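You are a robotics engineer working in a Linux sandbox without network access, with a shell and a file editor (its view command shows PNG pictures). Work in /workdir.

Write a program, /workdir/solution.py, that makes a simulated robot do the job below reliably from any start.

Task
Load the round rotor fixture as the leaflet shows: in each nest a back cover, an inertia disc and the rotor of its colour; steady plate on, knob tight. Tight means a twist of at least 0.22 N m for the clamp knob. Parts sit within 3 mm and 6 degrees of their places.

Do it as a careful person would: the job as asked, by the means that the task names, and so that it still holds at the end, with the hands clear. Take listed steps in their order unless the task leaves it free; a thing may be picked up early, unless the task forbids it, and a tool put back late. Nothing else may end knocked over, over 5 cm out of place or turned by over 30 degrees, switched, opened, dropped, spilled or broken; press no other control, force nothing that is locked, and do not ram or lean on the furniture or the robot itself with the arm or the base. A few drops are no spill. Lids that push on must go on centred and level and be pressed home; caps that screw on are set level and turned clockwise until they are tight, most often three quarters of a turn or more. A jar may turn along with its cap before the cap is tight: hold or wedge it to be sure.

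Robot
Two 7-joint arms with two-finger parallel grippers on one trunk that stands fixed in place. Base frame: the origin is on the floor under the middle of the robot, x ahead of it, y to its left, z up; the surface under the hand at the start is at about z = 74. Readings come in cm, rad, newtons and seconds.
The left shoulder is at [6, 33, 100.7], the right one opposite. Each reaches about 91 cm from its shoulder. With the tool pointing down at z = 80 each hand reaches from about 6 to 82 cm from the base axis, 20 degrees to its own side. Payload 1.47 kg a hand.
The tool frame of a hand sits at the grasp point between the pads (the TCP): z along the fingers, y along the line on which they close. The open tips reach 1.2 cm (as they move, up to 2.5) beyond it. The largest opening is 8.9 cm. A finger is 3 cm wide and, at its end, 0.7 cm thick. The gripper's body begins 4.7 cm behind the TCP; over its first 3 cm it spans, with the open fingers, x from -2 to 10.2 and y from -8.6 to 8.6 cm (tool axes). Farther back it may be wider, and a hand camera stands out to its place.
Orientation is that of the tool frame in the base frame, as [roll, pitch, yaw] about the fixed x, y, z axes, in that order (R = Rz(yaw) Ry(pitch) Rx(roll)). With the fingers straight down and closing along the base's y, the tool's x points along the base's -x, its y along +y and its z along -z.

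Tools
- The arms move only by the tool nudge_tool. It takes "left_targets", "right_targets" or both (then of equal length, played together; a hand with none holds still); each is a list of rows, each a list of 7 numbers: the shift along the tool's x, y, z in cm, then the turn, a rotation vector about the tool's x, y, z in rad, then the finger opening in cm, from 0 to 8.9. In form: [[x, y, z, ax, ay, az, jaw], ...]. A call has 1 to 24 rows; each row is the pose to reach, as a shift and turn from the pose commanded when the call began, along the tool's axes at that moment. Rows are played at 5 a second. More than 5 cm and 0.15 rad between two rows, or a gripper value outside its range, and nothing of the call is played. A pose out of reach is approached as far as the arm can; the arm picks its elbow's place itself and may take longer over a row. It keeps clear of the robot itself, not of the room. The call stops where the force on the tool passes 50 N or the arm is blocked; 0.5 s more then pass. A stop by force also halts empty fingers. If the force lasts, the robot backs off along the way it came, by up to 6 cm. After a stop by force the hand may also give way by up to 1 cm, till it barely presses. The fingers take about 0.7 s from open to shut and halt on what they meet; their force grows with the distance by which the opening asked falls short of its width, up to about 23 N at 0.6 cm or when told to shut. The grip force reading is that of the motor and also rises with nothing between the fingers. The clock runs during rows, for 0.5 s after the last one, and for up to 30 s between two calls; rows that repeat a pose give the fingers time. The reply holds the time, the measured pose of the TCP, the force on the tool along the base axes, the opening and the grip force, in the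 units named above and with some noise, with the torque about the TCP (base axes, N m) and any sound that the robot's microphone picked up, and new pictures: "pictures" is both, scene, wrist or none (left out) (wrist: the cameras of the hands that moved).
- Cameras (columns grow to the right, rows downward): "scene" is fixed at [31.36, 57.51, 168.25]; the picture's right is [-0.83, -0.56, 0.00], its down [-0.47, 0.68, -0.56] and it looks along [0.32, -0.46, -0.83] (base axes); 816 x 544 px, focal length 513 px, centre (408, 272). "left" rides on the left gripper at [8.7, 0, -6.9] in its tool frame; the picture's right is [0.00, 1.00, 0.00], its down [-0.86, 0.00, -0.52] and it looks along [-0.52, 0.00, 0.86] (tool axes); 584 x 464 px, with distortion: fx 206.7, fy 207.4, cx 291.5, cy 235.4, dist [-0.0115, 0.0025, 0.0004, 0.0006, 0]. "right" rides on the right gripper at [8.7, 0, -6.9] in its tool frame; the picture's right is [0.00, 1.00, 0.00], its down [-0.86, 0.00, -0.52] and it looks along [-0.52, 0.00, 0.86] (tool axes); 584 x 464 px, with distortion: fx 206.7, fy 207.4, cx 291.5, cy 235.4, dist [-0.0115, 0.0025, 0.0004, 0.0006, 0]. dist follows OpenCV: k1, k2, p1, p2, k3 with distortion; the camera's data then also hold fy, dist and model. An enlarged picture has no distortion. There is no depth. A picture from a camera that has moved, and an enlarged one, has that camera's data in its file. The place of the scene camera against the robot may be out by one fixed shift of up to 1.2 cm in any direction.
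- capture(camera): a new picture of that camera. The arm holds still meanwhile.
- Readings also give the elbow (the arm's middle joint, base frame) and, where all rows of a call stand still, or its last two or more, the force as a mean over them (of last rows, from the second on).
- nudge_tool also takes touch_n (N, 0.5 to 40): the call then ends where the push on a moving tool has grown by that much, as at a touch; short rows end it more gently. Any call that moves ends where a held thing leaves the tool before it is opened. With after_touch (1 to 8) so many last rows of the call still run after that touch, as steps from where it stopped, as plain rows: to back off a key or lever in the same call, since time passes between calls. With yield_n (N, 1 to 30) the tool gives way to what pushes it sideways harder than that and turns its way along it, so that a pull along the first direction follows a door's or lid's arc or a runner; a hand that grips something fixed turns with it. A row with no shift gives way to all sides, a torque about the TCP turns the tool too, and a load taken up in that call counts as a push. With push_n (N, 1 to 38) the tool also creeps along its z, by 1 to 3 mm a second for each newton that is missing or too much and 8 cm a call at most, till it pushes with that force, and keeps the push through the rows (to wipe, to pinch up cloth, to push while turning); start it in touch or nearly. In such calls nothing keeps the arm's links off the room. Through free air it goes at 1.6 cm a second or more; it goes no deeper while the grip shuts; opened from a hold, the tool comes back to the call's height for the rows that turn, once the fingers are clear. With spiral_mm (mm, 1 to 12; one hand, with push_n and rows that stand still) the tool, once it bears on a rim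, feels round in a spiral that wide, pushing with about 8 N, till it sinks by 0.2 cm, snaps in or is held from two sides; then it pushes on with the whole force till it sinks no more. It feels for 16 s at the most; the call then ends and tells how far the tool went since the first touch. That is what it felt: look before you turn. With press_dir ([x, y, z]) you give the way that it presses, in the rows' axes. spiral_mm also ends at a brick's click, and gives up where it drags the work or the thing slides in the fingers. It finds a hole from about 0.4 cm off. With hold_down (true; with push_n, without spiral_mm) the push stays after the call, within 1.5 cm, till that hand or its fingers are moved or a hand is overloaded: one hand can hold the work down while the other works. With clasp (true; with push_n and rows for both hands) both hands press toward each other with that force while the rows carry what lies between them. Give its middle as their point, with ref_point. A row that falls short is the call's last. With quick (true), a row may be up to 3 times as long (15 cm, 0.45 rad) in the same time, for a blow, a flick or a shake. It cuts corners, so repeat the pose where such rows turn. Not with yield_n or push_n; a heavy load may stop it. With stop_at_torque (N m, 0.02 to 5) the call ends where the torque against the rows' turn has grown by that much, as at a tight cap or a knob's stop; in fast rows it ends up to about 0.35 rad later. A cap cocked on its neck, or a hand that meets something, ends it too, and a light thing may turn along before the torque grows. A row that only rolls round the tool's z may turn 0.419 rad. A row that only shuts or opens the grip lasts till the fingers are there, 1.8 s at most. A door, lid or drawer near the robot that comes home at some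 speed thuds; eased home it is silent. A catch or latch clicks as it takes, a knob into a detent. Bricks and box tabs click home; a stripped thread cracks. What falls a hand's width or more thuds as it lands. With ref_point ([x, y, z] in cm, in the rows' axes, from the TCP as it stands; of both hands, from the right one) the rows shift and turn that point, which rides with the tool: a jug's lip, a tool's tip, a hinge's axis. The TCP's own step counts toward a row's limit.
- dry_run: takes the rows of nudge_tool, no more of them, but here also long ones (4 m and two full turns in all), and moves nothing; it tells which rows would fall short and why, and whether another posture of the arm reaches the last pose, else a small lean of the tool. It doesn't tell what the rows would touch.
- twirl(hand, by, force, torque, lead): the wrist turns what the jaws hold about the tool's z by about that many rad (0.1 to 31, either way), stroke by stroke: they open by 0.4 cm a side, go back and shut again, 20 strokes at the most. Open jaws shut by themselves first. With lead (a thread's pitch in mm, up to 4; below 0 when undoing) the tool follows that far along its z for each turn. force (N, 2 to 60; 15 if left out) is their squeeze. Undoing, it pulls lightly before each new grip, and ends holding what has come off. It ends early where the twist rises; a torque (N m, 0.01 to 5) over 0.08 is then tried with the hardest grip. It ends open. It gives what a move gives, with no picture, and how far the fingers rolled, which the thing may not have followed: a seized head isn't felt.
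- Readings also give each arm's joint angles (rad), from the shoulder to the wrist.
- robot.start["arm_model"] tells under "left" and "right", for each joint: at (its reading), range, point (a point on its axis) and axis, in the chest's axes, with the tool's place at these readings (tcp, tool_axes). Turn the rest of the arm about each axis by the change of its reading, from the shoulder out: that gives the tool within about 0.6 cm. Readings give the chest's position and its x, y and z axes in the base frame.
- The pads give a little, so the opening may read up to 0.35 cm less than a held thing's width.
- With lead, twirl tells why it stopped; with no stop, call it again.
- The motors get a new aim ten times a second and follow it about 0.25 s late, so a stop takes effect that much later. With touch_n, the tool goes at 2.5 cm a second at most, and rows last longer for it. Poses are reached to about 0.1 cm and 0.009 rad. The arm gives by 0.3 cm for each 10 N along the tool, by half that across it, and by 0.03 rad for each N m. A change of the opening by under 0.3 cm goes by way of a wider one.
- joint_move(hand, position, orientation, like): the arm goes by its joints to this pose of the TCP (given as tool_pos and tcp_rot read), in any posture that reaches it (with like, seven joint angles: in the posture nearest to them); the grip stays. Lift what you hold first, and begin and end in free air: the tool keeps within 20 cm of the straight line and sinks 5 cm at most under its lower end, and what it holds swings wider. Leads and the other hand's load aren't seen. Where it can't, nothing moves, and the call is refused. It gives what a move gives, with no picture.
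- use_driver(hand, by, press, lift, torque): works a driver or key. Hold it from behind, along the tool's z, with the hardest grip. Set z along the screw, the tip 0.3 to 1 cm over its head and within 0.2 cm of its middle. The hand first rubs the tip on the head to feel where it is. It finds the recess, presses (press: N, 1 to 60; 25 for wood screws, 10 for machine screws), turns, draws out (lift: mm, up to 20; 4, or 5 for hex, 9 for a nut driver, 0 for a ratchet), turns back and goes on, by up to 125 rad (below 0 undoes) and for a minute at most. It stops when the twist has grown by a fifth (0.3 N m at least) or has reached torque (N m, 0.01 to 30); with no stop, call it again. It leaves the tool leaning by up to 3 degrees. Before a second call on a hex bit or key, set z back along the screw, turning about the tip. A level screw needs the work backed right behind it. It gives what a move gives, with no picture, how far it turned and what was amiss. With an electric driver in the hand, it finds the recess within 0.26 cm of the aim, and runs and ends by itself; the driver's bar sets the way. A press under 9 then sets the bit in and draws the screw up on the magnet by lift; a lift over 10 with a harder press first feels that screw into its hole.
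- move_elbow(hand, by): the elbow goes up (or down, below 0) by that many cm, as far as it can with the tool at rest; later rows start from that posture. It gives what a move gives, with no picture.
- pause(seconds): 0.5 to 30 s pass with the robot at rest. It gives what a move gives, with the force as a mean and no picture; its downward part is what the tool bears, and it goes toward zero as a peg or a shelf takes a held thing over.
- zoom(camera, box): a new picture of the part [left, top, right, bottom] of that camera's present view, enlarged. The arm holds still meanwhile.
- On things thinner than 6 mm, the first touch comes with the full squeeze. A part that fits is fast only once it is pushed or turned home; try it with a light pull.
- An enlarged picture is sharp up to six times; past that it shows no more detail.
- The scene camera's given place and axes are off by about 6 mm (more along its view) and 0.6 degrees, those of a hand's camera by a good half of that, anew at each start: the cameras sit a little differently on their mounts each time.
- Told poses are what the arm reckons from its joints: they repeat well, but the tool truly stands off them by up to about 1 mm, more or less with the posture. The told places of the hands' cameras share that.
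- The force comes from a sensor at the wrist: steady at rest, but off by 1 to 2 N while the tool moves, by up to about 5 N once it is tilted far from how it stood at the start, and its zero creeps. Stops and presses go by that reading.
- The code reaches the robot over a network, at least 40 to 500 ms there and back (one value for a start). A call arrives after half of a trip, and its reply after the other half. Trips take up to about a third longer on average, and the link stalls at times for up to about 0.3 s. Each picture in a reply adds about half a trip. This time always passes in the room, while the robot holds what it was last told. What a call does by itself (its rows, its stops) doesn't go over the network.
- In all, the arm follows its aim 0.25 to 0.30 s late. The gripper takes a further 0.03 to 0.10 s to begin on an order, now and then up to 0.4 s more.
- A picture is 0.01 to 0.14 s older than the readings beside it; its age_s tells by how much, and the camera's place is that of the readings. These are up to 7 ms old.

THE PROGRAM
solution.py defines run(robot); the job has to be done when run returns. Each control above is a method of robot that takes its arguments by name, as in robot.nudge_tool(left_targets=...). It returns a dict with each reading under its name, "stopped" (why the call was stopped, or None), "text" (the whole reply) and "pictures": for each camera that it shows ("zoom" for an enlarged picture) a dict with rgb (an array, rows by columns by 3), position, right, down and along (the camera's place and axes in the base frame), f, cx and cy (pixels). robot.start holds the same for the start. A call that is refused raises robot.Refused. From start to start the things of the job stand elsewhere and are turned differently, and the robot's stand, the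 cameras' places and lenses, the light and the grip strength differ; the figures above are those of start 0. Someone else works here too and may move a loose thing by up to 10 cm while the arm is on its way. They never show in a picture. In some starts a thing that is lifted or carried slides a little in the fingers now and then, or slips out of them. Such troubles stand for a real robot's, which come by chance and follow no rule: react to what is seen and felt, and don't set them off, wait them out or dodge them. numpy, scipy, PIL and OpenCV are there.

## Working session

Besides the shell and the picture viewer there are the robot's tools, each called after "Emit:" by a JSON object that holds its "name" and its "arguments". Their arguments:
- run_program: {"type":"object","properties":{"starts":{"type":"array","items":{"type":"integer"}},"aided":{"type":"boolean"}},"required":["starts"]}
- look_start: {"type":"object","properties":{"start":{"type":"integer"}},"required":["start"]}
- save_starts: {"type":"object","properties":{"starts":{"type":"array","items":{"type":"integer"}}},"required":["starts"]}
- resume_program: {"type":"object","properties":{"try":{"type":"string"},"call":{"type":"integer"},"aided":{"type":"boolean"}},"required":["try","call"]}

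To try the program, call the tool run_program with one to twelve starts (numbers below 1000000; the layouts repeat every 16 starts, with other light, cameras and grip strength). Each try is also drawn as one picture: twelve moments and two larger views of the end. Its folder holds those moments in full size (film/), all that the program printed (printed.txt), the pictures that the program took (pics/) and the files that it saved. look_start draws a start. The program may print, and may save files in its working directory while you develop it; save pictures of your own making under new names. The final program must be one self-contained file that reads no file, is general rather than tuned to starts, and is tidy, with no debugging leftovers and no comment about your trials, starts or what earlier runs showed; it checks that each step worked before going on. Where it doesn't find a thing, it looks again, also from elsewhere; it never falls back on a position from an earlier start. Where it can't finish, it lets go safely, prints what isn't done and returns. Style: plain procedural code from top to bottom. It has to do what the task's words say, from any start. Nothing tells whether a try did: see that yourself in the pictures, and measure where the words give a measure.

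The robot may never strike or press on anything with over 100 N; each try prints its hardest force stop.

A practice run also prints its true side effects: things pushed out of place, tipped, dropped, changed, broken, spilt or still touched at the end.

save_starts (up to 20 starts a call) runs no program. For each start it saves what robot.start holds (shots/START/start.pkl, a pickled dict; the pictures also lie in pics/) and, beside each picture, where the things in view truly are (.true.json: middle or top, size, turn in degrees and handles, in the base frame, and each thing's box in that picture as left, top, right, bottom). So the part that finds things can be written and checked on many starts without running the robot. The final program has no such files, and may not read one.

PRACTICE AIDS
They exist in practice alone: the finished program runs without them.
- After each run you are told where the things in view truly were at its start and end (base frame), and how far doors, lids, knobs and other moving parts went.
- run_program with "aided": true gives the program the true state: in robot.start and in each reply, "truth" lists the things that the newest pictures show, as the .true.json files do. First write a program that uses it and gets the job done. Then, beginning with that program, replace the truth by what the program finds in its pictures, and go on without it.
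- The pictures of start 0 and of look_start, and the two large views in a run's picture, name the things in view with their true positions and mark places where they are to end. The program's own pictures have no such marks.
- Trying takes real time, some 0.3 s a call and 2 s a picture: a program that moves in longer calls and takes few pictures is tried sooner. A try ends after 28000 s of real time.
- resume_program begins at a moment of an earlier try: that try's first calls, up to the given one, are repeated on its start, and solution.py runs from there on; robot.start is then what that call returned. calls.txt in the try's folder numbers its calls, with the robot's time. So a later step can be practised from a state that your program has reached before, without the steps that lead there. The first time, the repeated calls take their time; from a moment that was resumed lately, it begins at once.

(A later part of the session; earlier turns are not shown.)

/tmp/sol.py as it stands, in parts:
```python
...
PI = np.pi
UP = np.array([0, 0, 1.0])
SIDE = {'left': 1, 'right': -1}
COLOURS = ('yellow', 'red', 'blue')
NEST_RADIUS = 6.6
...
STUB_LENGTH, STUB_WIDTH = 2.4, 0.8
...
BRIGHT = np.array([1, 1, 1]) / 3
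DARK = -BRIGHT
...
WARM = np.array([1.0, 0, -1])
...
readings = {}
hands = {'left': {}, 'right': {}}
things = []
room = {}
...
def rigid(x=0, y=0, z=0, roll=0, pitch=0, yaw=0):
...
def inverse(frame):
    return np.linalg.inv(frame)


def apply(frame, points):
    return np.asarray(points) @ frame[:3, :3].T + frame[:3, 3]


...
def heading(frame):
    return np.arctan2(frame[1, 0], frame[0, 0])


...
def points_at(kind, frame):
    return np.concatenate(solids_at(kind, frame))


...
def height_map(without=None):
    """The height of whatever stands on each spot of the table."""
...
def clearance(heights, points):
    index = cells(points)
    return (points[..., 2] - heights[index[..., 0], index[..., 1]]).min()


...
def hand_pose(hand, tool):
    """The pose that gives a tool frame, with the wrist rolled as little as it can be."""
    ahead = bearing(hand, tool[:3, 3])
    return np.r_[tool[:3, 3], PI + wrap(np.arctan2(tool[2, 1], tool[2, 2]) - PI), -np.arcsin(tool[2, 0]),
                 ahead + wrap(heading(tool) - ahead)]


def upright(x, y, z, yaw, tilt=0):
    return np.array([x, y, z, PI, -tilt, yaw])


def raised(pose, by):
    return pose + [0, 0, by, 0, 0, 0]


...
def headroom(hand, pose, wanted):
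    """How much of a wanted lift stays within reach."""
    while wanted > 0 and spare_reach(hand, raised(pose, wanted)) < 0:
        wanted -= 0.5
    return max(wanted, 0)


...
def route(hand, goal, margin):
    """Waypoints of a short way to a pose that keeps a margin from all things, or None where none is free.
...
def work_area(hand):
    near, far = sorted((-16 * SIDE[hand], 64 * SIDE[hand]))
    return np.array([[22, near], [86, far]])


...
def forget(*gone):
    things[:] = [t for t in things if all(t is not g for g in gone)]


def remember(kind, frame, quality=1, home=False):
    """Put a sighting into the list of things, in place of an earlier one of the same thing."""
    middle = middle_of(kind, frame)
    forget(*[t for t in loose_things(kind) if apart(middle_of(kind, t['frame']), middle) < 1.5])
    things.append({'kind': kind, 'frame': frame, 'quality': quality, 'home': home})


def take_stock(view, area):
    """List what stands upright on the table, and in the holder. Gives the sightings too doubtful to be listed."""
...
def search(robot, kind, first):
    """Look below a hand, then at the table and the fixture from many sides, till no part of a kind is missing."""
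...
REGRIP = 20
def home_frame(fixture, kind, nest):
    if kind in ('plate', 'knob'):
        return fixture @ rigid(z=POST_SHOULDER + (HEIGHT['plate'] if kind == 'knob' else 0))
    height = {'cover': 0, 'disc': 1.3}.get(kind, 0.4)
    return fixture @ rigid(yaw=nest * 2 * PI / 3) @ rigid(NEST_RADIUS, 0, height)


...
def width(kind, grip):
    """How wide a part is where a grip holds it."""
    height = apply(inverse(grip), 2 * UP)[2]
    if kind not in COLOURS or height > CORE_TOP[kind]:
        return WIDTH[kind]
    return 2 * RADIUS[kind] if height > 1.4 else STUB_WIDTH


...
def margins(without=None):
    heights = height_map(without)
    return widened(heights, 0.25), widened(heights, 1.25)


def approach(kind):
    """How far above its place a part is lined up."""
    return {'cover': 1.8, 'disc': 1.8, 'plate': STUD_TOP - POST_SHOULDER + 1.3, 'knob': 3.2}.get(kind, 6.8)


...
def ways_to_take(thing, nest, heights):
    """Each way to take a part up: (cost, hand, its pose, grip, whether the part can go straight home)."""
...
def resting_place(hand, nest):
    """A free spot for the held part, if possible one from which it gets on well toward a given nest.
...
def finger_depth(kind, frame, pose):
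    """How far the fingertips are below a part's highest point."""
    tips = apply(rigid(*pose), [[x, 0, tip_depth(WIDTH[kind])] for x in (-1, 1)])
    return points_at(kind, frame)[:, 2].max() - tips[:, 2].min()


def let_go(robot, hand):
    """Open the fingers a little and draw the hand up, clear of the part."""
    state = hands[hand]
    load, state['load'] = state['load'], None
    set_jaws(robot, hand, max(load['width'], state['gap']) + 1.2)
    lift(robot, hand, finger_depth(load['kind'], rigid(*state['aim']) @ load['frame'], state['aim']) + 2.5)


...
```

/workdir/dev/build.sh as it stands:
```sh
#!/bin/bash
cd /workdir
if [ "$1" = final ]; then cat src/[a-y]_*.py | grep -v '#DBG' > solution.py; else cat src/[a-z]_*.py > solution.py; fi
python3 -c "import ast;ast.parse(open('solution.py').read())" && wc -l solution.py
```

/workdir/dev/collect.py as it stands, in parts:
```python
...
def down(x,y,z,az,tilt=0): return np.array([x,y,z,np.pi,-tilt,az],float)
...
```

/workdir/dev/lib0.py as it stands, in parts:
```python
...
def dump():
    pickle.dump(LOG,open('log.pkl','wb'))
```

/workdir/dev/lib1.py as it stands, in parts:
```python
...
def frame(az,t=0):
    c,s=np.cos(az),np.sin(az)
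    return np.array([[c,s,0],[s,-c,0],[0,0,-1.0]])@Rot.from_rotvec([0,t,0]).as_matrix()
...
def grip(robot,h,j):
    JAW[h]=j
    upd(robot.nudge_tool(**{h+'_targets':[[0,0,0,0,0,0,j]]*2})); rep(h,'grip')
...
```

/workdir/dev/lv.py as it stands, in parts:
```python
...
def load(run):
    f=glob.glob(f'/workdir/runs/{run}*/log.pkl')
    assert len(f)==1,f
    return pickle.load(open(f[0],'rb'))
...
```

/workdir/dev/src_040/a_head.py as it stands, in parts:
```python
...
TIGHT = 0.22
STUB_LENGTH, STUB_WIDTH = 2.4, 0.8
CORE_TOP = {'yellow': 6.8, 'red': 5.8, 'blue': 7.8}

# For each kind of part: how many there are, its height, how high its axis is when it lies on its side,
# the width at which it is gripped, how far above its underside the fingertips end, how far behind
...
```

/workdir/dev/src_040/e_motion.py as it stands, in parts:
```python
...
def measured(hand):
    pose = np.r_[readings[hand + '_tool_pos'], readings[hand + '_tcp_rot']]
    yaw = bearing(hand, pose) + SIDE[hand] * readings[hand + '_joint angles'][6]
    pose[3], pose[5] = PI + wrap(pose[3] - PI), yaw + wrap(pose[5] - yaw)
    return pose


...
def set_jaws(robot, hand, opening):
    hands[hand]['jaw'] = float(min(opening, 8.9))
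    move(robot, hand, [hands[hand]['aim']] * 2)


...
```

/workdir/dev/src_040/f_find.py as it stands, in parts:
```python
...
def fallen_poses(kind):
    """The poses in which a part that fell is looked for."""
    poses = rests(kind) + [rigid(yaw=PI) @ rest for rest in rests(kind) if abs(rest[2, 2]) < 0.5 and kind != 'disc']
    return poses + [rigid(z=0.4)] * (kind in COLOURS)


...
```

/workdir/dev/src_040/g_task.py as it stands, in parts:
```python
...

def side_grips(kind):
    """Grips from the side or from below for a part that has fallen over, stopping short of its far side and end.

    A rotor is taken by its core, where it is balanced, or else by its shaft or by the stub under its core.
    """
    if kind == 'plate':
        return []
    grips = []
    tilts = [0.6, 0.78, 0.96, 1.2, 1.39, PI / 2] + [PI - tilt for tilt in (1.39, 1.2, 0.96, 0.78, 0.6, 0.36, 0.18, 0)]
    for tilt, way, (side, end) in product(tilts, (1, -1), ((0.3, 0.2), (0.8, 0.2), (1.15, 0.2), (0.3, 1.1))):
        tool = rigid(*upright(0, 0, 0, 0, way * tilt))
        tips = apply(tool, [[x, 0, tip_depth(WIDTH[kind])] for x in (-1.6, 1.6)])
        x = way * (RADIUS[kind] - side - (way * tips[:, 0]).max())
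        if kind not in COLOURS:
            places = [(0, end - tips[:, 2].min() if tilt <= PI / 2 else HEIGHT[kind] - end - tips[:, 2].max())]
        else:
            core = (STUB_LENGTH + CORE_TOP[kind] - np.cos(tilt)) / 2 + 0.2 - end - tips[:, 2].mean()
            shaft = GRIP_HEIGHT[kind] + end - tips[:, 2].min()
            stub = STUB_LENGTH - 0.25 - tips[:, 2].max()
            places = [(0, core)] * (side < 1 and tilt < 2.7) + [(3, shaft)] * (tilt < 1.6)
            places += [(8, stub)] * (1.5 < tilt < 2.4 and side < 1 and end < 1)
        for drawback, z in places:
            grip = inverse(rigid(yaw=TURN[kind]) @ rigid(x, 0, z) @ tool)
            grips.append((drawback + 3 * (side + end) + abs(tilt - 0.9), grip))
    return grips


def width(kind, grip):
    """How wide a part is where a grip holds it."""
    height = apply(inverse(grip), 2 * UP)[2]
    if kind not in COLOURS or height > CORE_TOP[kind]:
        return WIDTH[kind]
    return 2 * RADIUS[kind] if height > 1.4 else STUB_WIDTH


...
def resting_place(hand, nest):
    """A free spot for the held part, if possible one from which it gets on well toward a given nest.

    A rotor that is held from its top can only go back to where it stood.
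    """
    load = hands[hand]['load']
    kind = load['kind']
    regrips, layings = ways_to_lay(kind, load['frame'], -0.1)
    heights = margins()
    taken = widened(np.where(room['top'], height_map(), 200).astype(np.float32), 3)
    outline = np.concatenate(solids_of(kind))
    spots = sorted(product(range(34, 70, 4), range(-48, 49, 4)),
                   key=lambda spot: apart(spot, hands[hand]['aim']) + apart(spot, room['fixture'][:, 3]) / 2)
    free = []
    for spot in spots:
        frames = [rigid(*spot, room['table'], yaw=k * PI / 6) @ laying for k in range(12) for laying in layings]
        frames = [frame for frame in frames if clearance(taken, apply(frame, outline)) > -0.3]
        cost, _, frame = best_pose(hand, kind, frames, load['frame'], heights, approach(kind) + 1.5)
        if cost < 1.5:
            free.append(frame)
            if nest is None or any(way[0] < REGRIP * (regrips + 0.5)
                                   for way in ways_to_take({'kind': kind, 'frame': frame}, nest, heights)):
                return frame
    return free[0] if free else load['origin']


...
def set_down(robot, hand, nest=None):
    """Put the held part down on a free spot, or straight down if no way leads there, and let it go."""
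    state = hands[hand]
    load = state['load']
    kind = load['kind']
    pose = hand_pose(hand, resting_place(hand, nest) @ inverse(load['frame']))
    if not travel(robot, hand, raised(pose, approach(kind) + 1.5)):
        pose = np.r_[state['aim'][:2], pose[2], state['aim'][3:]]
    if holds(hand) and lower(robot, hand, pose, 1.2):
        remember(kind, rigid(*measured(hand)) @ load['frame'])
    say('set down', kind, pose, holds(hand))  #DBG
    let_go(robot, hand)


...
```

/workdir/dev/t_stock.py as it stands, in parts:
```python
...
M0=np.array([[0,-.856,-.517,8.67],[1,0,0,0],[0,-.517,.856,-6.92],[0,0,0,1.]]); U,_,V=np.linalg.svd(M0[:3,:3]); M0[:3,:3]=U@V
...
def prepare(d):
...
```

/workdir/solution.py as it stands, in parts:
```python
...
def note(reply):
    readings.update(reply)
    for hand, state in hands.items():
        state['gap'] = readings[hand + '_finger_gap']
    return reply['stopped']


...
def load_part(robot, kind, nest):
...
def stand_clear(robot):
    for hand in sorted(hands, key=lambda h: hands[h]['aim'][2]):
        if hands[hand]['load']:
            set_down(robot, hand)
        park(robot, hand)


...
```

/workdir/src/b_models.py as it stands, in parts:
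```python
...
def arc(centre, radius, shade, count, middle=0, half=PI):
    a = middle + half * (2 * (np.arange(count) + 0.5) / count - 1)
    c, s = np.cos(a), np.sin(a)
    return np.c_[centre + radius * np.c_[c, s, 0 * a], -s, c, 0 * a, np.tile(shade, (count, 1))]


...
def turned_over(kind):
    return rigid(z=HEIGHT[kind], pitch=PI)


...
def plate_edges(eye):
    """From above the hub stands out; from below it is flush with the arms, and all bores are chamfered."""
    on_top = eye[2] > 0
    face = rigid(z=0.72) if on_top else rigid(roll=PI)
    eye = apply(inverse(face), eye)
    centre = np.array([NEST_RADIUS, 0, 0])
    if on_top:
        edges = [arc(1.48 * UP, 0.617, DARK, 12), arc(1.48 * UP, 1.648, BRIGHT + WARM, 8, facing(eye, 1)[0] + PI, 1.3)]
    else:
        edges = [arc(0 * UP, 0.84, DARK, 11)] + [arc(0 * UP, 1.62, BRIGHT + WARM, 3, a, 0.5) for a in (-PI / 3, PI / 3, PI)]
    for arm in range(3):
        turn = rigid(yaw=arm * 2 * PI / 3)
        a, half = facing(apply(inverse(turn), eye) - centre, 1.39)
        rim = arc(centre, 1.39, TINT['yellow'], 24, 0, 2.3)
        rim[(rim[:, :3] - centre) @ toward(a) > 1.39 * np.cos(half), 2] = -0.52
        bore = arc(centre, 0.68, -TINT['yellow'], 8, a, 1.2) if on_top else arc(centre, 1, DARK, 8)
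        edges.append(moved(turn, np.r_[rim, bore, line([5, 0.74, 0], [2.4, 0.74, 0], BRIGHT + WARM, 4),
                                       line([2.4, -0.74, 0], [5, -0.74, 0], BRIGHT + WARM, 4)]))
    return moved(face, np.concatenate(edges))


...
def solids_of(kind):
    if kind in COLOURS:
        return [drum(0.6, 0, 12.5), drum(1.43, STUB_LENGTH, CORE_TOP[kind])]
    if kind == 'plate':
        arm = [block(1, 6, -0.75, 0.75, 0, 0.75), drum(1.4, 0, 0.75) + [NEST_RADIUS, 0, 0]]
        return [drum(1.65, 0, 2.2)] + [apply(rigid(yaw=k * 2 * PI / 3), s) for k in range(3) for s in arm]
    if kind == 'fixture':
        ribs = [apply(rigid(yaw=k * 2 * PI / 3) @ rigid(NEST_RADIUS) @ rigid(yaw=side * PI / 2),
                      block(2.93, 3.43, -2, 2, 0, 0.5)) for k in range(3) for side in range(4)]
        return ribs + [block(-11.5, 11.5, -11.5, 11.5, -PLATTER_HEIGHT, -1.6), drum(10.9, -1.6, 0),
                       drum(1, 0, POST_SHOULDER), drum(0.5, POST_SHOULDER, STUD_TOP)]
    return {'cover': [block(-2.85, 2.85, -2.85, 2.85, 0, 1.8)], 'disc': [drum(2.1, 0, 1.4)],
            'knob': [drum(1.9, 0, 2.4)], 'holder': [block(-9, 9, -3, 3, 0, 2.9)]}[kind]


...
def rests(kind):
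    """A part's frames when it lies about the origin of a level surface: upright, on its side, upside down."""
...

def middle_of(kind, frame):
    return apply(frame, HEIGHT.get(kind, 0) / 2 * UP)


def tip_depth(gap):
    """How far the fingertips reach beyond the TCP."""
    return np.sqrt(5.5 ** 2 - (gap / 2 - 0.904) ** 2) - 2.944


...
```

View /tmp/a.png

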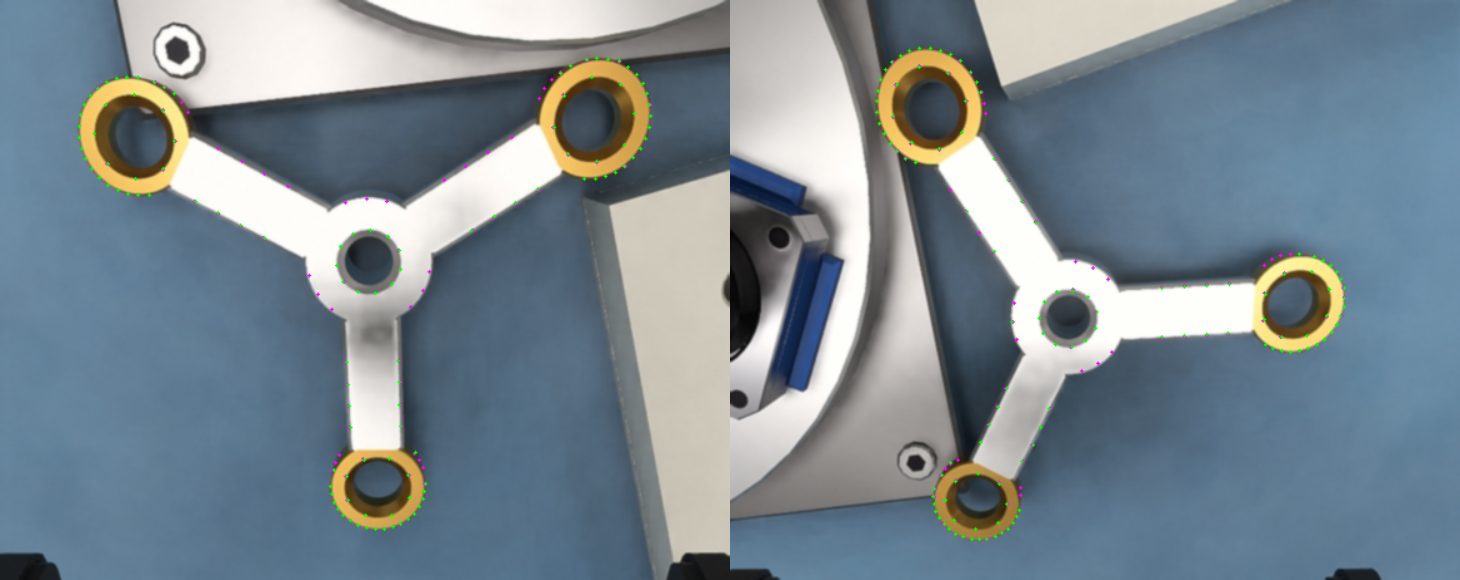

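```bash
cd /workdir && python3 - <<'E'
import glob
def rep(a,b):
    fs=[f for f in glob.glob('/workdir/src/*.py') if a in open(f).read()]
    assert len(fs)==1,(a,fs)
    s=open(fs[0]).read(); assert s.count(a)==1; open(fs[0],'w').write(s.replace(a,b))
rep("""        edges = [arc(0 * UP, 0.84, DARK, 11)] + [arc(0 * UP, 1.62, BRIGHT + WARM, 3, a, 0.5) for a in (-PI / 3, PI / 3, PI)]
""","""        edges = [arc(0 * UP, 0.845, DARK, 11)]
        edges += [arc(0 * UP, 1.648, BRIGHT + WARM, 3, k * PI / 3, 0.5) for k in (1, 3, 5)]
""")
rep("else arc(centre, 1, DARK, 8)","else arc(centre, 0.98, DARK, 8)")
rep("STUB_LENGTH, STUB_WIDTH = 2.4, 0.8\n","STUB_LENGTH, STUB_WIDTH = 2.4, 0.8\nSPOKE_WIDTH = 1.5\nPLATE_FOOT = NEST_RADIUS / 2 + 1.39\n")
rep("""    if kind == 'plate':
        return [rigid()]
    on_side =""","""    if kind == 'plate':
        return [rigid(), rigid(pitch=-1.24) @ rigid(PLATE_FOOT), turned_over(kind)]
    on_side =""")
rep("""def middle_of(kind, frame):""",'''def tips_over(kind, frame):
    """On its side the plate stands on two of its rings, and leans so far that it tips onto its underside."""
    return kind == 'plate' and 0 < frame[2, 2] < 0.6


def settled(kind, frame):
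    """The frame in which a part that is let go comes to rest."""
    if tips_over(kind, frame):
        return rigid(*apply(frame, [-PLATE_FOOT, 0, 0]), yaw=heading(frame)) @ rigid(PLATE_FOOT)
    return frame


def middle_of(kind, frame):''')
rep("""    poses = rests(kind) + [rigid(yaw=PI) @ rest for rest in rests(kind) if abs(rest[2, 2]) < 0.5 and kind != 'disc']
""","""    poses = [rest for rest in rests(kind) if not tips_over(kind, rest)]
    poses += [rigid(yaw=PI) @ rest for rest in poses if abs(rest[2, 2]) < 0.5 and kind != 'disc']
""")
rep("""def side_grips(kind):""",'''def spoke_grips():
    """Grips across a spoke of the plate when it lies upside down. From the steepest it can be turned over."""
    grips = []
    for tilt in (0.96, 0.5, 0):
        corner = rigid(*upright(5 - 1.15 * np.tan(tilt), 0, -1.15, PI, tilt))
        grips.append((0, inverse(rigid(roll=PI) @ corner @ rigid(1.5, 0, -tip_depth(SPOKE_WIDTH)))))
    return grips


def side_grips(kind):''')
rep("""    if kind == 'plate':
        return []
""","""    if kind == 'plate':
        return spoke_grips()
""")
rep("""    height = apply(inverse(grip), 2 * UP)[2]
""","""    if kind == 'plate' and grip[2, 2] > 0:
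        return SPOKE_WIDTH
    height = apply(inverse(grip), 2 * UP)[2]
""")
rep("clearance(taken, apply(frame, outline)) > -0.3]","clearance(taken, apply(settled(kind, frame), outline)) > -0.3]")
rep("""            if nest is None or any(way[0] < REGRIP * (regrips + 0.5)
                                   for way in ways_to_take({'kind': kind, 'frame': frame}, nest, heights)):
""","""            laid = {'kind': kind, 'frame': settled(kind, frame)}
            if nest is None or any(way[0] < REGRIP * (regrips + 0.5) for way in ways_to_take(laid, nest, heights)):
""")
rep("""        remember(kind, rigid(*measured(hand)) @ load['frame'])
    let_go(robot, hand)
""","""        frame = rigid(*measured(hand)) @ load['frame']
        remember(kind, settled(kind, frame))
        if tips_over(kind, frame):
            set_jaws(robot, hand, 4.5)
    let_go(robot, hand)
""")
E
grep -n "arms\b" src/*.py | cut -c1-150; sed -i 's/it is flush with the arms/it is flush with the spokes/' src/b_models.py; sed -n '/^def set_jaws/,/^def lift/p;/^def move/,/^def set_jaws/p' src/e_motion.py | grep -v DBG; sed -n 225,250p runs/041_start201/calls.txt | tr '\n' ';'; sed -n 251,262p runs/041_start201/calls.txt | tr '\n' ';'; ls runs/041_start201/pics | grep zoom.png | awk -F_ '$1<=296' | wc -l; grep -n zoom runs/041_start201/calls.txt | sed -n '56,58p'
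```

```text
src/b_models.py:120:    """From above the hub stands out; from below it is flush with the arms, and all bores are chamfered."""
def move(robot, hand, waypoints, step=4, turn=0.14, **options):
    """Go through poses along straight lines. True if the hand got to the last one."""
    state = hands[hand]
    corners = [state['aim']] + list(waypoints)
    poses = np.concatenate([between(a, b, step, turn) for a, b in zip(corners, corners[1:])])
    for first in range(0, len(poses), 24):
        batch = poses[first:first + 24]
        shifts = [inverse(rigid(*state['aim'])) @ rigid(*pose) for pose in batch]
        rows = [np.r_[s[:3, 3], Rotation.from_matrix(s[:3, :3]).as_rotvec(), state['jaw']].tolist() for s in shifts]
        stopped = note(robot.nudge_tool(**{hand + '_targets': rows}, **options))
        miss = measured(hand) - batch[-1]
        astray = np.linalg.norm(miss[:3]) > 0.4 or np.linalg.norm(miss[3:]) > 0.04
        pushing = np.linalg.norm(readings[hand + '_ft_force']) > 6
        state['aim'] = batch[-1] + miss * (1 if stopped else 0 if pushing else 1 if astray else 0.3)
        if stopped or astray:
            return False
    return True


def set_jaws(robot, hand, opening):
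def set_jaws(robot, hand, opening):
    hands[hand]['jaw'] = float(min(opening, 8.9))
    move(robot, hand, [hands[hand]['aim']] * 2)


def lift(robot, hand, by, step=2):
225 416.4 s pause;226 416.6 s zoom;227 418.0 s nudge_tool;228 420.9 s nudge_tool;229 422.0 s pause;230 422.1 s zoom;231 423.1 s nudge_tool;232 425.9 s nudge_tool;233 427.6 s nudge_tool;234 429.3 s nudge_tool;235 432.2 s nudge_tool;236 433.4 s pause;237 433.5 s zoom;238 434.7 s nudge_tool;239 435.8 s nudge_tool;240 441.3 s nudge_tool;241 445.9 s nudge_tool;242 447.2 s nudge_tool;243 448.6 s nudge_tool;244 449.8 s pause;245 449.9 s zoom;246 451.6 s nudge_tool;247 455.3 s nudge_tool;248 456.4 s pause;249 456.5 s zoom;250 457.8 s nudge_tool;251 459.5 s nudge_tool;252 461.0 s nudge_tool;253 462.2 s nudge_tool;254 467.3 s nudge_tool;255 468.8 s nudge_tool;256 469.8 s nudge_tool;257 471.3 s nudge_tool;258 474.0 s nudge_tool;259 475.1 s pause;260 475.2 s zoom;261 475.4 s zoom;262 475.6 s zoom;57
249:249 456.5 s zoom
260:260 475.2 s zoom
261:261 475.4 s zoomTraceback (most recent call last):
  File "<stdin>", line 60, in <module>
  File "<stdin>", line 4, in rep
AssertionError: ("        remember(kind, rigid(*measured(hand)) @ load['frame'])\n    let_go(robot, hand)\n", [])
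```

```bash
cd /workdir && sed -n '/^def set_down/,/^def seen_home/p' src/g_task.py; cat runs/041_start201/pics/284_zoom.json | cut -c1-80; python3 - <<'E'
import json
print(json.load(open('/workdir/runs/041_start201/pics/296_zoom.json'))['position'])
E
```

```text
def set_down(robot, hand, nest=None):
    """Put the held part down on a free spot, or straight down if no way leads there, and let it go."""
    state = hands[hand]
    load = state['load']
    kind = load['kind']
    pose = hand_pose(hand, resting_place(hand, nest) @ inverse(load['frame']))
    if not travel(robot, hand, raised(pose, approach(kind) + 1.5)):
        pose = np.r_[state['aim'][:2], pose[2], state['aim'][3:]]
    if holds(hand) and lower(robot, hand, pose, 1.2):
        remember(kind, rigid(*measured(hand)) @ load['frame'])
    say('set down', kind, pose, holds(hand))  #DBG
    let_go(robot, hand)


def seen_home(view, hand, kind, nest):
{"position": [48.94, -31.81, 89.27], "right": [-0.7106, -0.7036, 0.0055], "down"
[56.53, -12.23, 107.93]
```

Emit:
{"name": "save_starts", "arguments": {"starts": [201]}}

```text
shots/201: start.pkl, pics/000_scene.true.json, pics/000_right.true.json, pics/000_left.true.json
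```

```bash
cd /workdir && python3 - <<'E'
s=open('src/g_task.py').read()
a="""        remember(kind, rigid(*measured(hand)) @ load['frame'])
    say('set down'"""
b="""        frame = rigid(*measured(hand)) @ load['frame']
        remember(kind, settled(kind, frame))
        if tips_over(kind, frame):
            set_jaws(robot, hand, 4.5)
    say('set down'"""
assert s.count(a)==1; open('src/g_task.py','w').write(s.replace(a,b))
E
cat src/[a-y]_*.py | grep -v '#DBG' > /tmp/sol.py
cat > dev/t_state201.py <<'E'
import sys,os
os.environ['SOL']='/tmp/sol.py'
exec(open('/workdir/dev/t_stock.py').read().split("if __name__")[0])
prepare('runs/041_start201')
for h,st in hands.items(): take_stock(st['overview'],work_area(h))
S=pickle.load(open('shots/201/start.pkl','rb'))
things[:]=[t for t in things if t['kind'] in ('holder','knob')]
for nest,c in enumerate(COLOURS):
    for k in ('cover','disc',c): remember(k,home_frame(room['fixture'],k,nest),home=True)
H={}
for h in hands:
    lens=S['pictures'][h]; cam=rigid(*lens['position']); cam[:3,:3]=Rotation.from_matrix(np.c_[lens['right'],lens['down'],lens['along']]).as_matrix()
    Mt=inverse(rigid(*S[h+'_tool_pos'],*S[h+'_tcp_rot']))@cam
    H[h]=dict(mount=Mt@inverse(M0)@hands[h]['mount'],fixture=hands[h]['fixture'],lens=lens,load=None)
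pickle.dump(dict(room=room,things=things,hands=H),open('/workdir/dev/state201.pkl','wb'))
print([(t['kind'],t['frame'][:3,3]) for t in things])
E
python3 dev/t_state201.py
cat > dev/t_flipplan.py <<'E'
import sys,os
os.environ['SOL']='/tmp/sol.py'
exec(open('/workdir/dev/t_stock.py').read().split("if __name__")[0])
S=pickle.load(open('/workdir/dev/state201.pkl','rb')); room.update(S['room']); base=S['things']
readings['chest position']=np.array([0,0,100.7])
rng=np.random.default_rng(1)
cases=[(52.6,-20.06,np.radians(116-90))]+[(rng.uniform(34,72),rng.uniform(-45,25),rng.uniform(0,2.1)) for _ in range(int(sys.argv[1]))]
for x,y,yaw in cases:
    things[:]=base
    for h in hands: hands[h].update(S['hands'][h],aim=upright(34,44*SIDE[h],106,0),gap=8.9,jaw=8.9)
    fr=rigid(x,y,room['table'],yaw=yaw)@turned_over('plate')
    if clearance(height_map(),points_at('plate',fr))<-0.1: continue
    out='(%.0f,%.0f,%.1f)'%(x,y,yaw); t0=time.time()
    for step in range(4):
        remember('plate',fr); th=things[-1]
        ways=ways_to_take(th,0,margins(th))
        if not ways: out+=' NO WAY'; break
        cost,h,pose,grip,direct=min(ways,key=lambda w:w[0])
        if direct: out+=' home'; break
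        st=hands[h]; st['gap']=width('plate',grip)+1.6
        r0=route(h,raised(pose,headroom(h,pose,finger_depth('plate',fr,pose)+3.5)),1) or route(h,raised(pose,headroom(h,pose,finger_depth('plate',fr,pose)+3.5)),.3)
        forget(th); st.update(aim=raised(pose,3),gap=width('plate',grip),load={'kind':'plate','frame':grip,'width':width('plate',grip),'origin':rigid(*pose)@grip})
        lay=resting_place(h,0); p2=hand_pose(h,lay@inverse(grip))
        r=route(h,raised(p2,approach('plate')+1.5),1) or route(h,raised(p2,approach('plate')+1.5),.3)
        out+=' | %s tilt %.2f cost %.0f%s -> %s up %.2f%s'%(h,-pose[4],cost,'' if r0 else ' NOROUTE0',p2[[0,1,2,4,5]].round(1),lay[2,2],'' if r else ' NOROUTE')
        fr=settled('plate',lay); st.update(load=None,aim=upright(34,44*SIDE[h],106,0))
    print(out,'%.0fs'%(time.time()-t0),flush=True)
E
timeout 500 python3 dev/t_flipplan.py 40
```

```text
[('knob', array([ 60.21, -42.3 ,  74.04])), ('holder', array([ 63.27, -27.42,  74.04])), ('cover', array([64.94, -4.47, 76.54])), ('disc', array([64.94, -4.47, 77.84])), ('yellow', array([64.94, -4.47, 76.94])), ('cover', array([55.03,  1.23, 76.54])), ('disc', array([55.03,  1.23, 77.84])), ('red', array([55.03,  1.23, 76.94])), ('cover', array([ 55.05, -10.2 ,  76.54])), ('disc', array([ 55.05, -10.2 ,  77.84])), ('blue', array([ 55.05, -10.2 ,  76.94]))]
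(53,22,0.3) | left tilt 0.96 cost 40 -> [56.2 27.9 82.3  0.9  1. ] up 0.32 home 0s
(35,8,1.1) | left tilt 0.96 cost 41 -> [36.2  0.1 82.3  0.9 -1. ] up 0.32 home 0s
(47,10,0.6) | left tilt 0.96 cost 40 -> [46.  16.5 82.3  0.9  1.6] up 0.32 home 0s
(51,-36,0.8) | right tilt 0.96 cost 39 -> [ 50.  -36.5  82.3   0.9  -1.6] up 0.32 home 0s
(42,-27,1.6) | right tilt 0.96 cost 39 -> [ 46.5 -32.   82.3   0.9  -0. ] up 0.32 home 0s
(45,-34,2.0) | right tilt 0.96 cost 40 -> [ 50.5 -36.   82.3   0.9  -0. ] up 0.32 home 0s
(54,-37,1.3) | right tilt 0.96 cost 39 -> [ 47.8 -43.9  82.3   0.9  -2.1] up 0.32 home 0s
(36,-8,1.0) | right tilt 0.96 cost 41 -> [36.2 -0.1 82.3  0.9  1. ] up 0.32 home 0s
(36,-0,1.8) | left tilt 0.96 cost 41 -> [35.8  0.1 82.3  0.9 -2.1] up 0.32 home 0s
(40,12,1.4) | left tilt 0.96 cost 41 -> [41.9 10.2 82.3  0.9  0.5] up 0.32 home 0s
(41,-39,1.8) | right tilt 0.96 cost 40 -> [ 45.9 -46.2  82.3   0.9  -0.5] up 0.32 home 0s
(67,16,1.0) | left tilt 0.50 cost 59 -> [62.3 13.9 78.  -0.5  0.5] up -1.00 | left tilt 0.96 cost 40 -> [66.  24.5 82.3  0.9  1.6] up 0.32 home 1s
(44,-45,1.4) | right tilt 0.96 cost 38 -> [ 45.9 -45.8  82.3   0.9   0.5] up 0.32 home 0s
(61,13,0.6) | left tilt 0.96 cost 40 -> [64.2 19.9 82.3  0.9  1. ] up 0.32 home 0s
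(42,-0,1.7) | right tilt 0.96 cost 41 -> [35.8  3.9 82.3  0.9  2.1] up 0.32 home 0s
(35,2,1.9) | left tilt 0.96 cost 40 -> [35.8  0.1 82.3  0.9 -2.1] up 0.32 home 0s
(65,17,1.4) | left tilt -0.00 cost 59 -> [58.5 20.  77.6 -0.   0. ] up -1.00 | left tilt 0.96 cost 41 -> [66.  28.5 82.3  0.9  1.6] up 0.32 home 1s
(43,9,0.4) | left tilt 0.96 cost 41 -> [46.  16.5 82.3  0.9  1.6] up 0.32 home 0s
(66,-41,1.7) | right tilt 0.50 cost 59 -> [ 47.9 -39.7  78.   -0.5   1. ] up -1.00 | right tilt 0.96 cost 39 -> [ 49.9 -37.8  82.3   0.9   0.5] up 0.32 home 1s
(40,-19,0.7) | right tilt 0.96 cost 40 -> [35.8 -8.1 82.3  0.9  2.1] up 0.32 home 0s
(34,-27,0.9) | right tilt 0.96 cost 40 -> [ 36.2 -16.1  82.3   0.9   1. ] up 0.32 home 0s
(38,-1,0.8) | left tilt 0.96 cost 41 -> [36.2 -0.1 82.3  0.9  1. ] up 0.32 home 0s
(37,-27,1.6) | right tilt 0.96 cost 39 -> [ 42.5 -32.   82.3   0.9  -0. ] up 0.32 home 0s
```

```bash
cd /workdir && cat > dev/resume201.py <<'E'

def plain_run(robot):
    S = pickle.load(open('/workdir/dev/state201.pkl', 'rb'))
    note(robot.start)
    room.update(S['room']); things[:] = S['things']
    for h in hands:
        hands[h].update(S['hands'][h]); hands[h].update(aim=measured(h), jaw=hands[h]['gap'])
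    try:
        load_part(robot, 'plate', 0)
        load_part(robot, 'knob', 0)
        print('done')
    finally:
        stand_clear(robot)
plain_let_go, plain_set_jaws = let_go, set_jaws
def set_jaws(robot, hand, opening):
    if opening == 4.5:
        for cam in (hand, 'scene'):
            t = robot.capture(camera=cam).get('truth') or []
            say('NOTE before tip', [(x['centre'], x['yaw'], x['tilt']) for x in t if 'steady' in x['name']], readings[hand + '_ft_force'])
    plain_set_jaws(robot, hand, opening)
    if opening == 4.5:
        r = robot.capture(camera=hand); t = r.get('truth') or []
        say('NOTE after tip', [(x['centre'], x['yaw'], x['tilt']) for x in t if 'steady' in x['name']], readings[hand + '_ft_force'])
E
dev/build.sh && cat dev/resume201.py >> solution.py
```

```text
1642 solution.py
```

Emit:
{"name": "resume_program", "arguments": {"try": "041_start201", "call": 257, "aided": true}}

```text
start 201: the program ran to its end; ended at 822 s after 105 calls; force stops 0; side effects: none; picture: runs/043_start201/film.png
truly, at the start (base frame, cm): small back cover middle [67.6, 15.5, 74.9], turned -60.0 degrees; small inertia disc middle [69.1, 25.9, 74.7], turned -122.0 degrees; red banded short rotor middle [64.5, -33.4, 80.8], turned -80.0 degrees; small back cover middle [46.4, 22.0, 74.9], turned -81.0 degrees; small inertia disc middle [56.9, 12.2, 74.7], turned 106.0 degrees; yellow banded short rotor middle [62.3, -21.6, 80.8], turned -80.0 degrees; small back cover middle [59.2, 35.4, 74.9], turned 175.0 degrees; small inertia disc middle [34.3, 22.7, 74.7], turned -148.0 degrees; blue banded short rotor middle [63.4, -27.5, 80.8], turned -80.0 degrees; steady plate middle [42.4, -27.1, 75.1], turned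 165.0 degrees; clamp knob middle [60.3, -42.4, 75.2], turned 20.0 degrees
truly, at the end (base frame, cm): small back cover middle [55.2, -10.3, 77.5], turned -120.0 degrees; small inertia disc middle [65.1, -4.5, 78.6], turned -30.0 degrees; red banded short rotor middle [55.3, 1.2, 83.2], turned 9.0 degrees; small back cover middle [55.2, 1.2, 77.5], turned 30.0 degrees; small inertia disc middle [55.3, 1.2, 78.6], turned -154.0 degrees; yellow banded short rotor middle [65.1, -4.5, 83.2], turned -20.0 degrees; small back cover middle [65.2, -4.5, 77.5], turned 180.0 degrees; small inertia disc middle [55.2, -10.3, 78.6], turned 146.0 degrees; blue banded short rotor middle [55.2, -10.3, 83.2], turned -49.0 degrees; steady plate middle [57.6, -5.9, 87.9], turned 150.0 degrees; clamp knob middle [58.5, -4.5, 90.2], turned 29.0 degrees
Traceback (most recent call last):
  File "solution.py", line 1636, in run
    plain_run(Spy(robot))
    ~~~~~~~~~^^^^^^^^^^^^
  File "solution.py", line 1652, in plain_run
    load_part(robot, 'knob', 0)
    ~~~~~~~~~^^^^^^^^^^^^^^^^^^
  File "solution.py", line 1527, in load_part
    elif put_home(robot, hand, nest):
         ~~~~~~~~^^^^^^^^^^^^^^^^^^^
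  File "solution.py", line 1491, in put_home
    raise RuntimeError('the knob is tight but is not seen in its place')
RuntimeError: the knob is tight but is not seen in its place
13 views; 4 plans; 0 presses; 0 stops; 1 not found
```

```bash
cd /workdir && cp dev/final_b.py solution.py; cut -c1-175 runs/043_start201/trace.txt | grep -v "parked\|checkpoint\|twirl"; ls runs/043_start201/pics | grep png | tr '\n' ' '
```

```text
472 go right [ 50.69  -10.421  98.54    3.142  -0.3    -0.303] via [ 56. -12.  99.] [ 53. -11.  99.] [ 51. -10.  99.]
476   seen holder [ 63.595 -27.641  74.033] -80 q 0.88
476   #0 hunt plate q 0.86 at [ 52.86 -20.13  76.25] off [0. 0. 0.] [-0.  0. -0.] ERR [-1.34 -0.73  0.05]
476 go right [ 48.855 -19.597  85.696   3.142  -0.2    -0.131] via [ 51. -10.  99.] [ 50. -15.  99.] [ 49. -20.  99.]
510   #1 pick plate q 0.87 at [ 52.83 -20.08  76.27] off [ 0.05  0.02 -0.03] [ 0.    -0.    -0.003] ERR [-1.37 -0.68  0.07]
510 go right [ 52.452 -24.151  85.696   3.142  -0.2     1.469] via [ 49. -20.  86.] [ 51. -22.  86.] [ 52. -24.  86.]
516   #2 pick plate q 0.86 at [ 52.72 -20.01  76.27] off [ 0.18  0.02 -0.02] [-0.     0.    -0.001] ERR [-1.48 -0.61  0.07]
516   #0 hunt plate q 0.64 at [ 52.88 -20.1   75.63] off [ 0.  0. -0.] [ 0. -0.  0.] ERR [-1.33 -0.7   1.63]
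516 === plan plate 0 right [ 52.529 -24.659  77.818   3.141  -0.96    1.505] direct False cost 39.3 theta 2.18
518 go right [ 52.529 -24.659  82.032   3.141  -0.96    1.505] via [ 52. -24.  86.] [ 52. -24.  86.] [ 53. -25.  86.]
521   #3 pick plate q 0.84 at [ 52.72 -20.1   76.3 ] off [ 0.08 -0.08 -0.03] [-0.    -0.     0.001] ERR [-1.48 -0.7   0.1 ]
526 gripped plate right gap 1.58 err [-0.002  0.036  0.031] [1.3, 0.3, -4.6]
527 go right [ 50.005 -32.497  88.701   3.139   0.943  -1.572] via [ 52. -25.  83.] [ 51. -29.  83.] [ 51. -29.  89.] [ 50. -32.  89.]
545 lower plate 0 [ 0.075 -0.053 -0.081] [0.8, -0.3, -3.0] 1.58
545 NOTE before tip [([48.6, -28.2, 78.0], 30.0, 71)] [0.8, -0.3, -3.0]
545 NOTE before tip [([48.6, -28.2, 78.0], 30.0, 71)] [0.8, -0.3, -3.0]
546 NOTE after tip [([48.6, -32.0, 75.1], 60.0, 0)] [1.3, 0.0, -4.3]
546 set down plate [ 50.005 -32.497  82.251   3.139   0.943  -1.572] False
549 === plan plate 0 right [ 50.058 -32.688  77.439   3.142  -0.     -0.53 ] direct True cost -1.5 theta 0.00
551 go right [ 50.058 -32.688  82.189   3.142   0.     -0.53 ] via [ 50. -33.  91.] [ 50. -33.  91.] [ 50. -33.  91.]
556   #4 pick plate NOT FOUND
558 go right [ 45.815 -29.167  98.54    3.142  -0.3    -0.692] via [ 50. -33.  99.] [ 48. -31.  99.] [ 46. -29.  99.]
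562   seen knob [ 60.454 -42.363  74.041] 21 q 0.98
562   seen holder [ 63.525 -27.515  74.046] -79 q 0.88
562   seen plate [ 45.128 -31.048  74.048] 34 q 0.86
562 === plan plate 0 right [ 45.128 -31.048  77.503   3.142   0.     -0.455] direct True cost -1.4 theta 0.00
569 go right [ 45.128 -31.048  82.253   3.142   0.     -0.455] via [ 46. -29.  99.] [ 45. -30.  99.] [ 45. -31.  99.]
573   #6 pick plate q 0.71 at [ 45.19 -31.06  74.08] off [ 0.04 -0.04  0.03] [ 0.     0.    -0.001] ERR [ 1.59 -0.76  0.08]
578 gripped plate right gap 3.4 err [ 0.043 -0.058 -0.024] [-0.1, -0.2, -0.3]
579 go right [58.393 -4.363 95.309  3.14   0.001  1.04 ] via [ 45. -31.  83.] [ 58. -18.  83.] [ 58. -18.  95.] [58. -4. 95.]
587   #7 held plate q 0.73 at [58.22 -4.41 91.78] off [-0.03  0.03 -0.12] [-0.002  0.001  0.082] ERR [0.72 1.6  0.18]
587   #7 base plate q 0.29 at [58.47 -4.44 76.73] off [ 0.12 -0.01  0.  ] [0.    0.    0.002] 
587 line up plate [ 0.146 -0.053  0.123  0.    -0.002 -0.08 ]
589   #8 held plate q 0.70 at [58.49 -4.46 91.9 ] off [-0. -0.  0.] [-0.  0. -0.] ERR [0.88 1.55 0.2 ]
589   #8 base plate q 0.24 at [58.47 -4.42 76.73] off [ 0.11  0.01 -0.  ] [0.    0.    0.002] 
589 line up plate [-0.007  0.018 -0.003 -0.    -0.     0.001]
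600 lower plate 0 [0.028 0.037 0.001] [0.3, 0.1, -0.3] 3.37
603   #9 placed plate q 0.59 at [58.5  -4.36 86.92] off [ 0.03  0.07 -0.01] [-0.     0.     0.002] ERR [0.9  1.54 0.12]
603 === plan knob 0 right [ 60.454 -42.363  77.031   3.142   0.     -0.034] direct True cost -2.1 theta 0.00
605 go right [ 60.454 -42.363  82.432   3.142   0.     -0.034] via [58. -4. 94.] [ 59. -23.  94.] [ 60. -42.  94.]
610   #10 pick knob q 0.97 at [ 60.46 -42.33  74.08] off [0.01 0.03 0.04] [ 0.    -0.    -0.001] ERR [0.16 0.07 0.08]
615 gripped knob right gap 3.46 err [-0.056 -0.014 -0.025] [0.1, -0.2, -0.2]
616 go right [58.285 -4.461 95.304  3.14  -0.002  0.391] via [ 60. -42.  80.] [ 52. -24.  80.] [ 52. -24.  95.] [58. -4. 95.]
624   #11 held knob q 1.00 at [58.37 -4.43 92.37] off [-0.01  0.03  0.04] [-0.     0.001 -0.   ] ERR [0.07 0.08 0.07]
624   #11 base knob q 0.08 at [58.34 -4.49 76.73] off [-0.01 -0.06 -0.  ] [-0.    -0.    -0.001] 
624 line up knob [ 0.005 -0.035 -0.043  0.    -0.001  0.   ]
630 lower knob 0 [0.22  0.036 0.749] [4.5, 2.9, -2.9] 3.46
811 NOTE twists [0, 0.3, 0.26, 0.33, 0.32] grip 28.2 knob yaw [29.0]
814   #12 placed knob q 0.66 at [58.58 -4.33 89.12] off [ 0.22  0.1  -0.01] [ 0.   -0.   -0.28] ERR [0.08 0.16 0.12]
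814 go right [ 34.    -44.    106.      3.142   0.      0.   ] via [ 59.  -4. 106.] [ 46. -24. 106.] [ 34. -44. 106.]
820 go left [ 34.     44.    106.      3.142   0.      0.   ] via [ 34.  44. 106.] [ 34.  44. 106.] [ 34.  44. 106.]
Traceback (most recent call last):
  File "solution.py", line 1636, in run
    plain_run(Spy(robot))
    ~~~~~~~~~^^^^^^^^^^^^
  File "solution.py", line 1652, in plain_run
    load_part(robot, 'knob', 0)
    ~~~~~~~~~^^^^^^^^^^^^^^^^^^
  File "solution.py", line 1527, in load_part
    elif put_home(robot, hand, nest):
         ~~~~~~~~^^^^^^^^^^^^^^^^^^^
  File "solution.py", line 1491, in put_home
    raise RuntimeError('the knob is tight but is not seen in its place')
RuntimeError: the knob is tight but is not seen in its place
298_zoom.png 299_zoom.png 300_zoom.png 301_zoom.png 305_zoom.png 308_zoom.png 312_zoom.png 323_right.png 324_scene.png 326_right.png 332_zoom.png 336_zoom.png 337_zoom.png 338_zoom.png 339_zoom.png 343_zoom.png 352_zoom.png 355_zoom.png 363_zoom.png 368_zoom.png 376_zoom.png 399_scene.png 403_zoom.png 
```

```bash
cd /workdir && cat > /tmp/t6.py <<'E'
import sys,os
os.environ['SOL']='/tmp/sol.py'
exec(open('/workdir/dev/t_stock.py').read().split("if __name__")[0])
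for d in ('runs/040_start123','runs/040_start114','runs/040_start117'):
    L=pickle.load(open(d+'/log.pkl','rb')); G=prepare(d)
    v=L['views'][3]; S=list(L['states'].values())[0]
    p=G[3][0]; cam=rigid(*p['position']); cam[:3,:3]=Rotation.from_matrix(np.c_[p['right'],p['down'],p['along']]).as_matrix()
    print(d,'real',[S['hands'][h]['fixture'][:3,3] for h in hands],'offline',[hands[h]['fixture'][:3,3] for h in hands])
S=pickle.load(open('dev/state201.pkl','rb')); print([S['hands'][h]['fixture'][:3,3] for h in hands])
print(pickle.load(open('/tmp/cal_041_start201.pkl','rb'))['right'][2])
E
python3 /tmp/t6.py; grep -h "placed" runs/03[0-6]*/trace.txt runs/02[5-9]*/trace.txt runs/040*/trace.txt | python3 -c "
import sys,re,numpy as np
D={}
for l in sys.stdin:
    m=re.search(r'placed (\w+) q ([\d.]+) at .*? off \[(.*?)\]',l)
    if m: o=list(map(float,m[3].split())); D.setdefault(m[1],[]).append(np.hypot(o[0],o[1]))
for k,v in D.items(): print(k,len(v),np.round(np.percentile(v,[50,90,99,100]),2))
"; python3 - <<'E'
from PIL import Image
fs=['/workdir/runs/043_start201/pics/'+n for n in ('312_zoom.png','323_right.png','326_right.png','403_zoom.png')]
M=Image.new('RGB',(4*480,380))
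for i,f in enumerate(fs):
    im=Image.open(f).convert('RGB'); im.thumbnail((480,380)); M.paste(im,(480*i,0))
M.save('/tmp/a.png')
E
```

```text
runs/040_start123 real [array([58.57,  0.56, 76.43]), array([58.48,  0.48, 76.69])] offline [array([58.6 ,  0.7 , 76.43]), array([58.52,  0.59, 76.76])]
runs/040_start114 real [array([63.51, -4.41, 76.74]), array([63.66, -4.54, 76.7 ])] offline [array([63.38, -4.36, 76.6 ]), array([63.59, -4.49, 76.79])]
runs/040_start117 real [array([58.52,  0.54, 76.68]), array([58.52,  0.48, 76.66])] offline [array([58.54,  0.39, 76.66]), array([58.53,  0.37, 76.69])]
[array([58.34, -4.48, 76.54]), array([58.35, -4.43, 76.73])]
0.20415214873093623
cover 130 [0.05 0.09 0.16 0.17]
disc 129 [0.06 0.09 0.13 0.14]
yellow 40 [0.07 0.14 0.24 0.24]
red 37 [0.04 0.08 0.1  0.1 ]
blue 38 [0.04 0.11 0.18 0.18]
plate 39 [0.05 0.08 0.09 0.09]
knob 38 [0.05 0.09 0.11 0.11]
```

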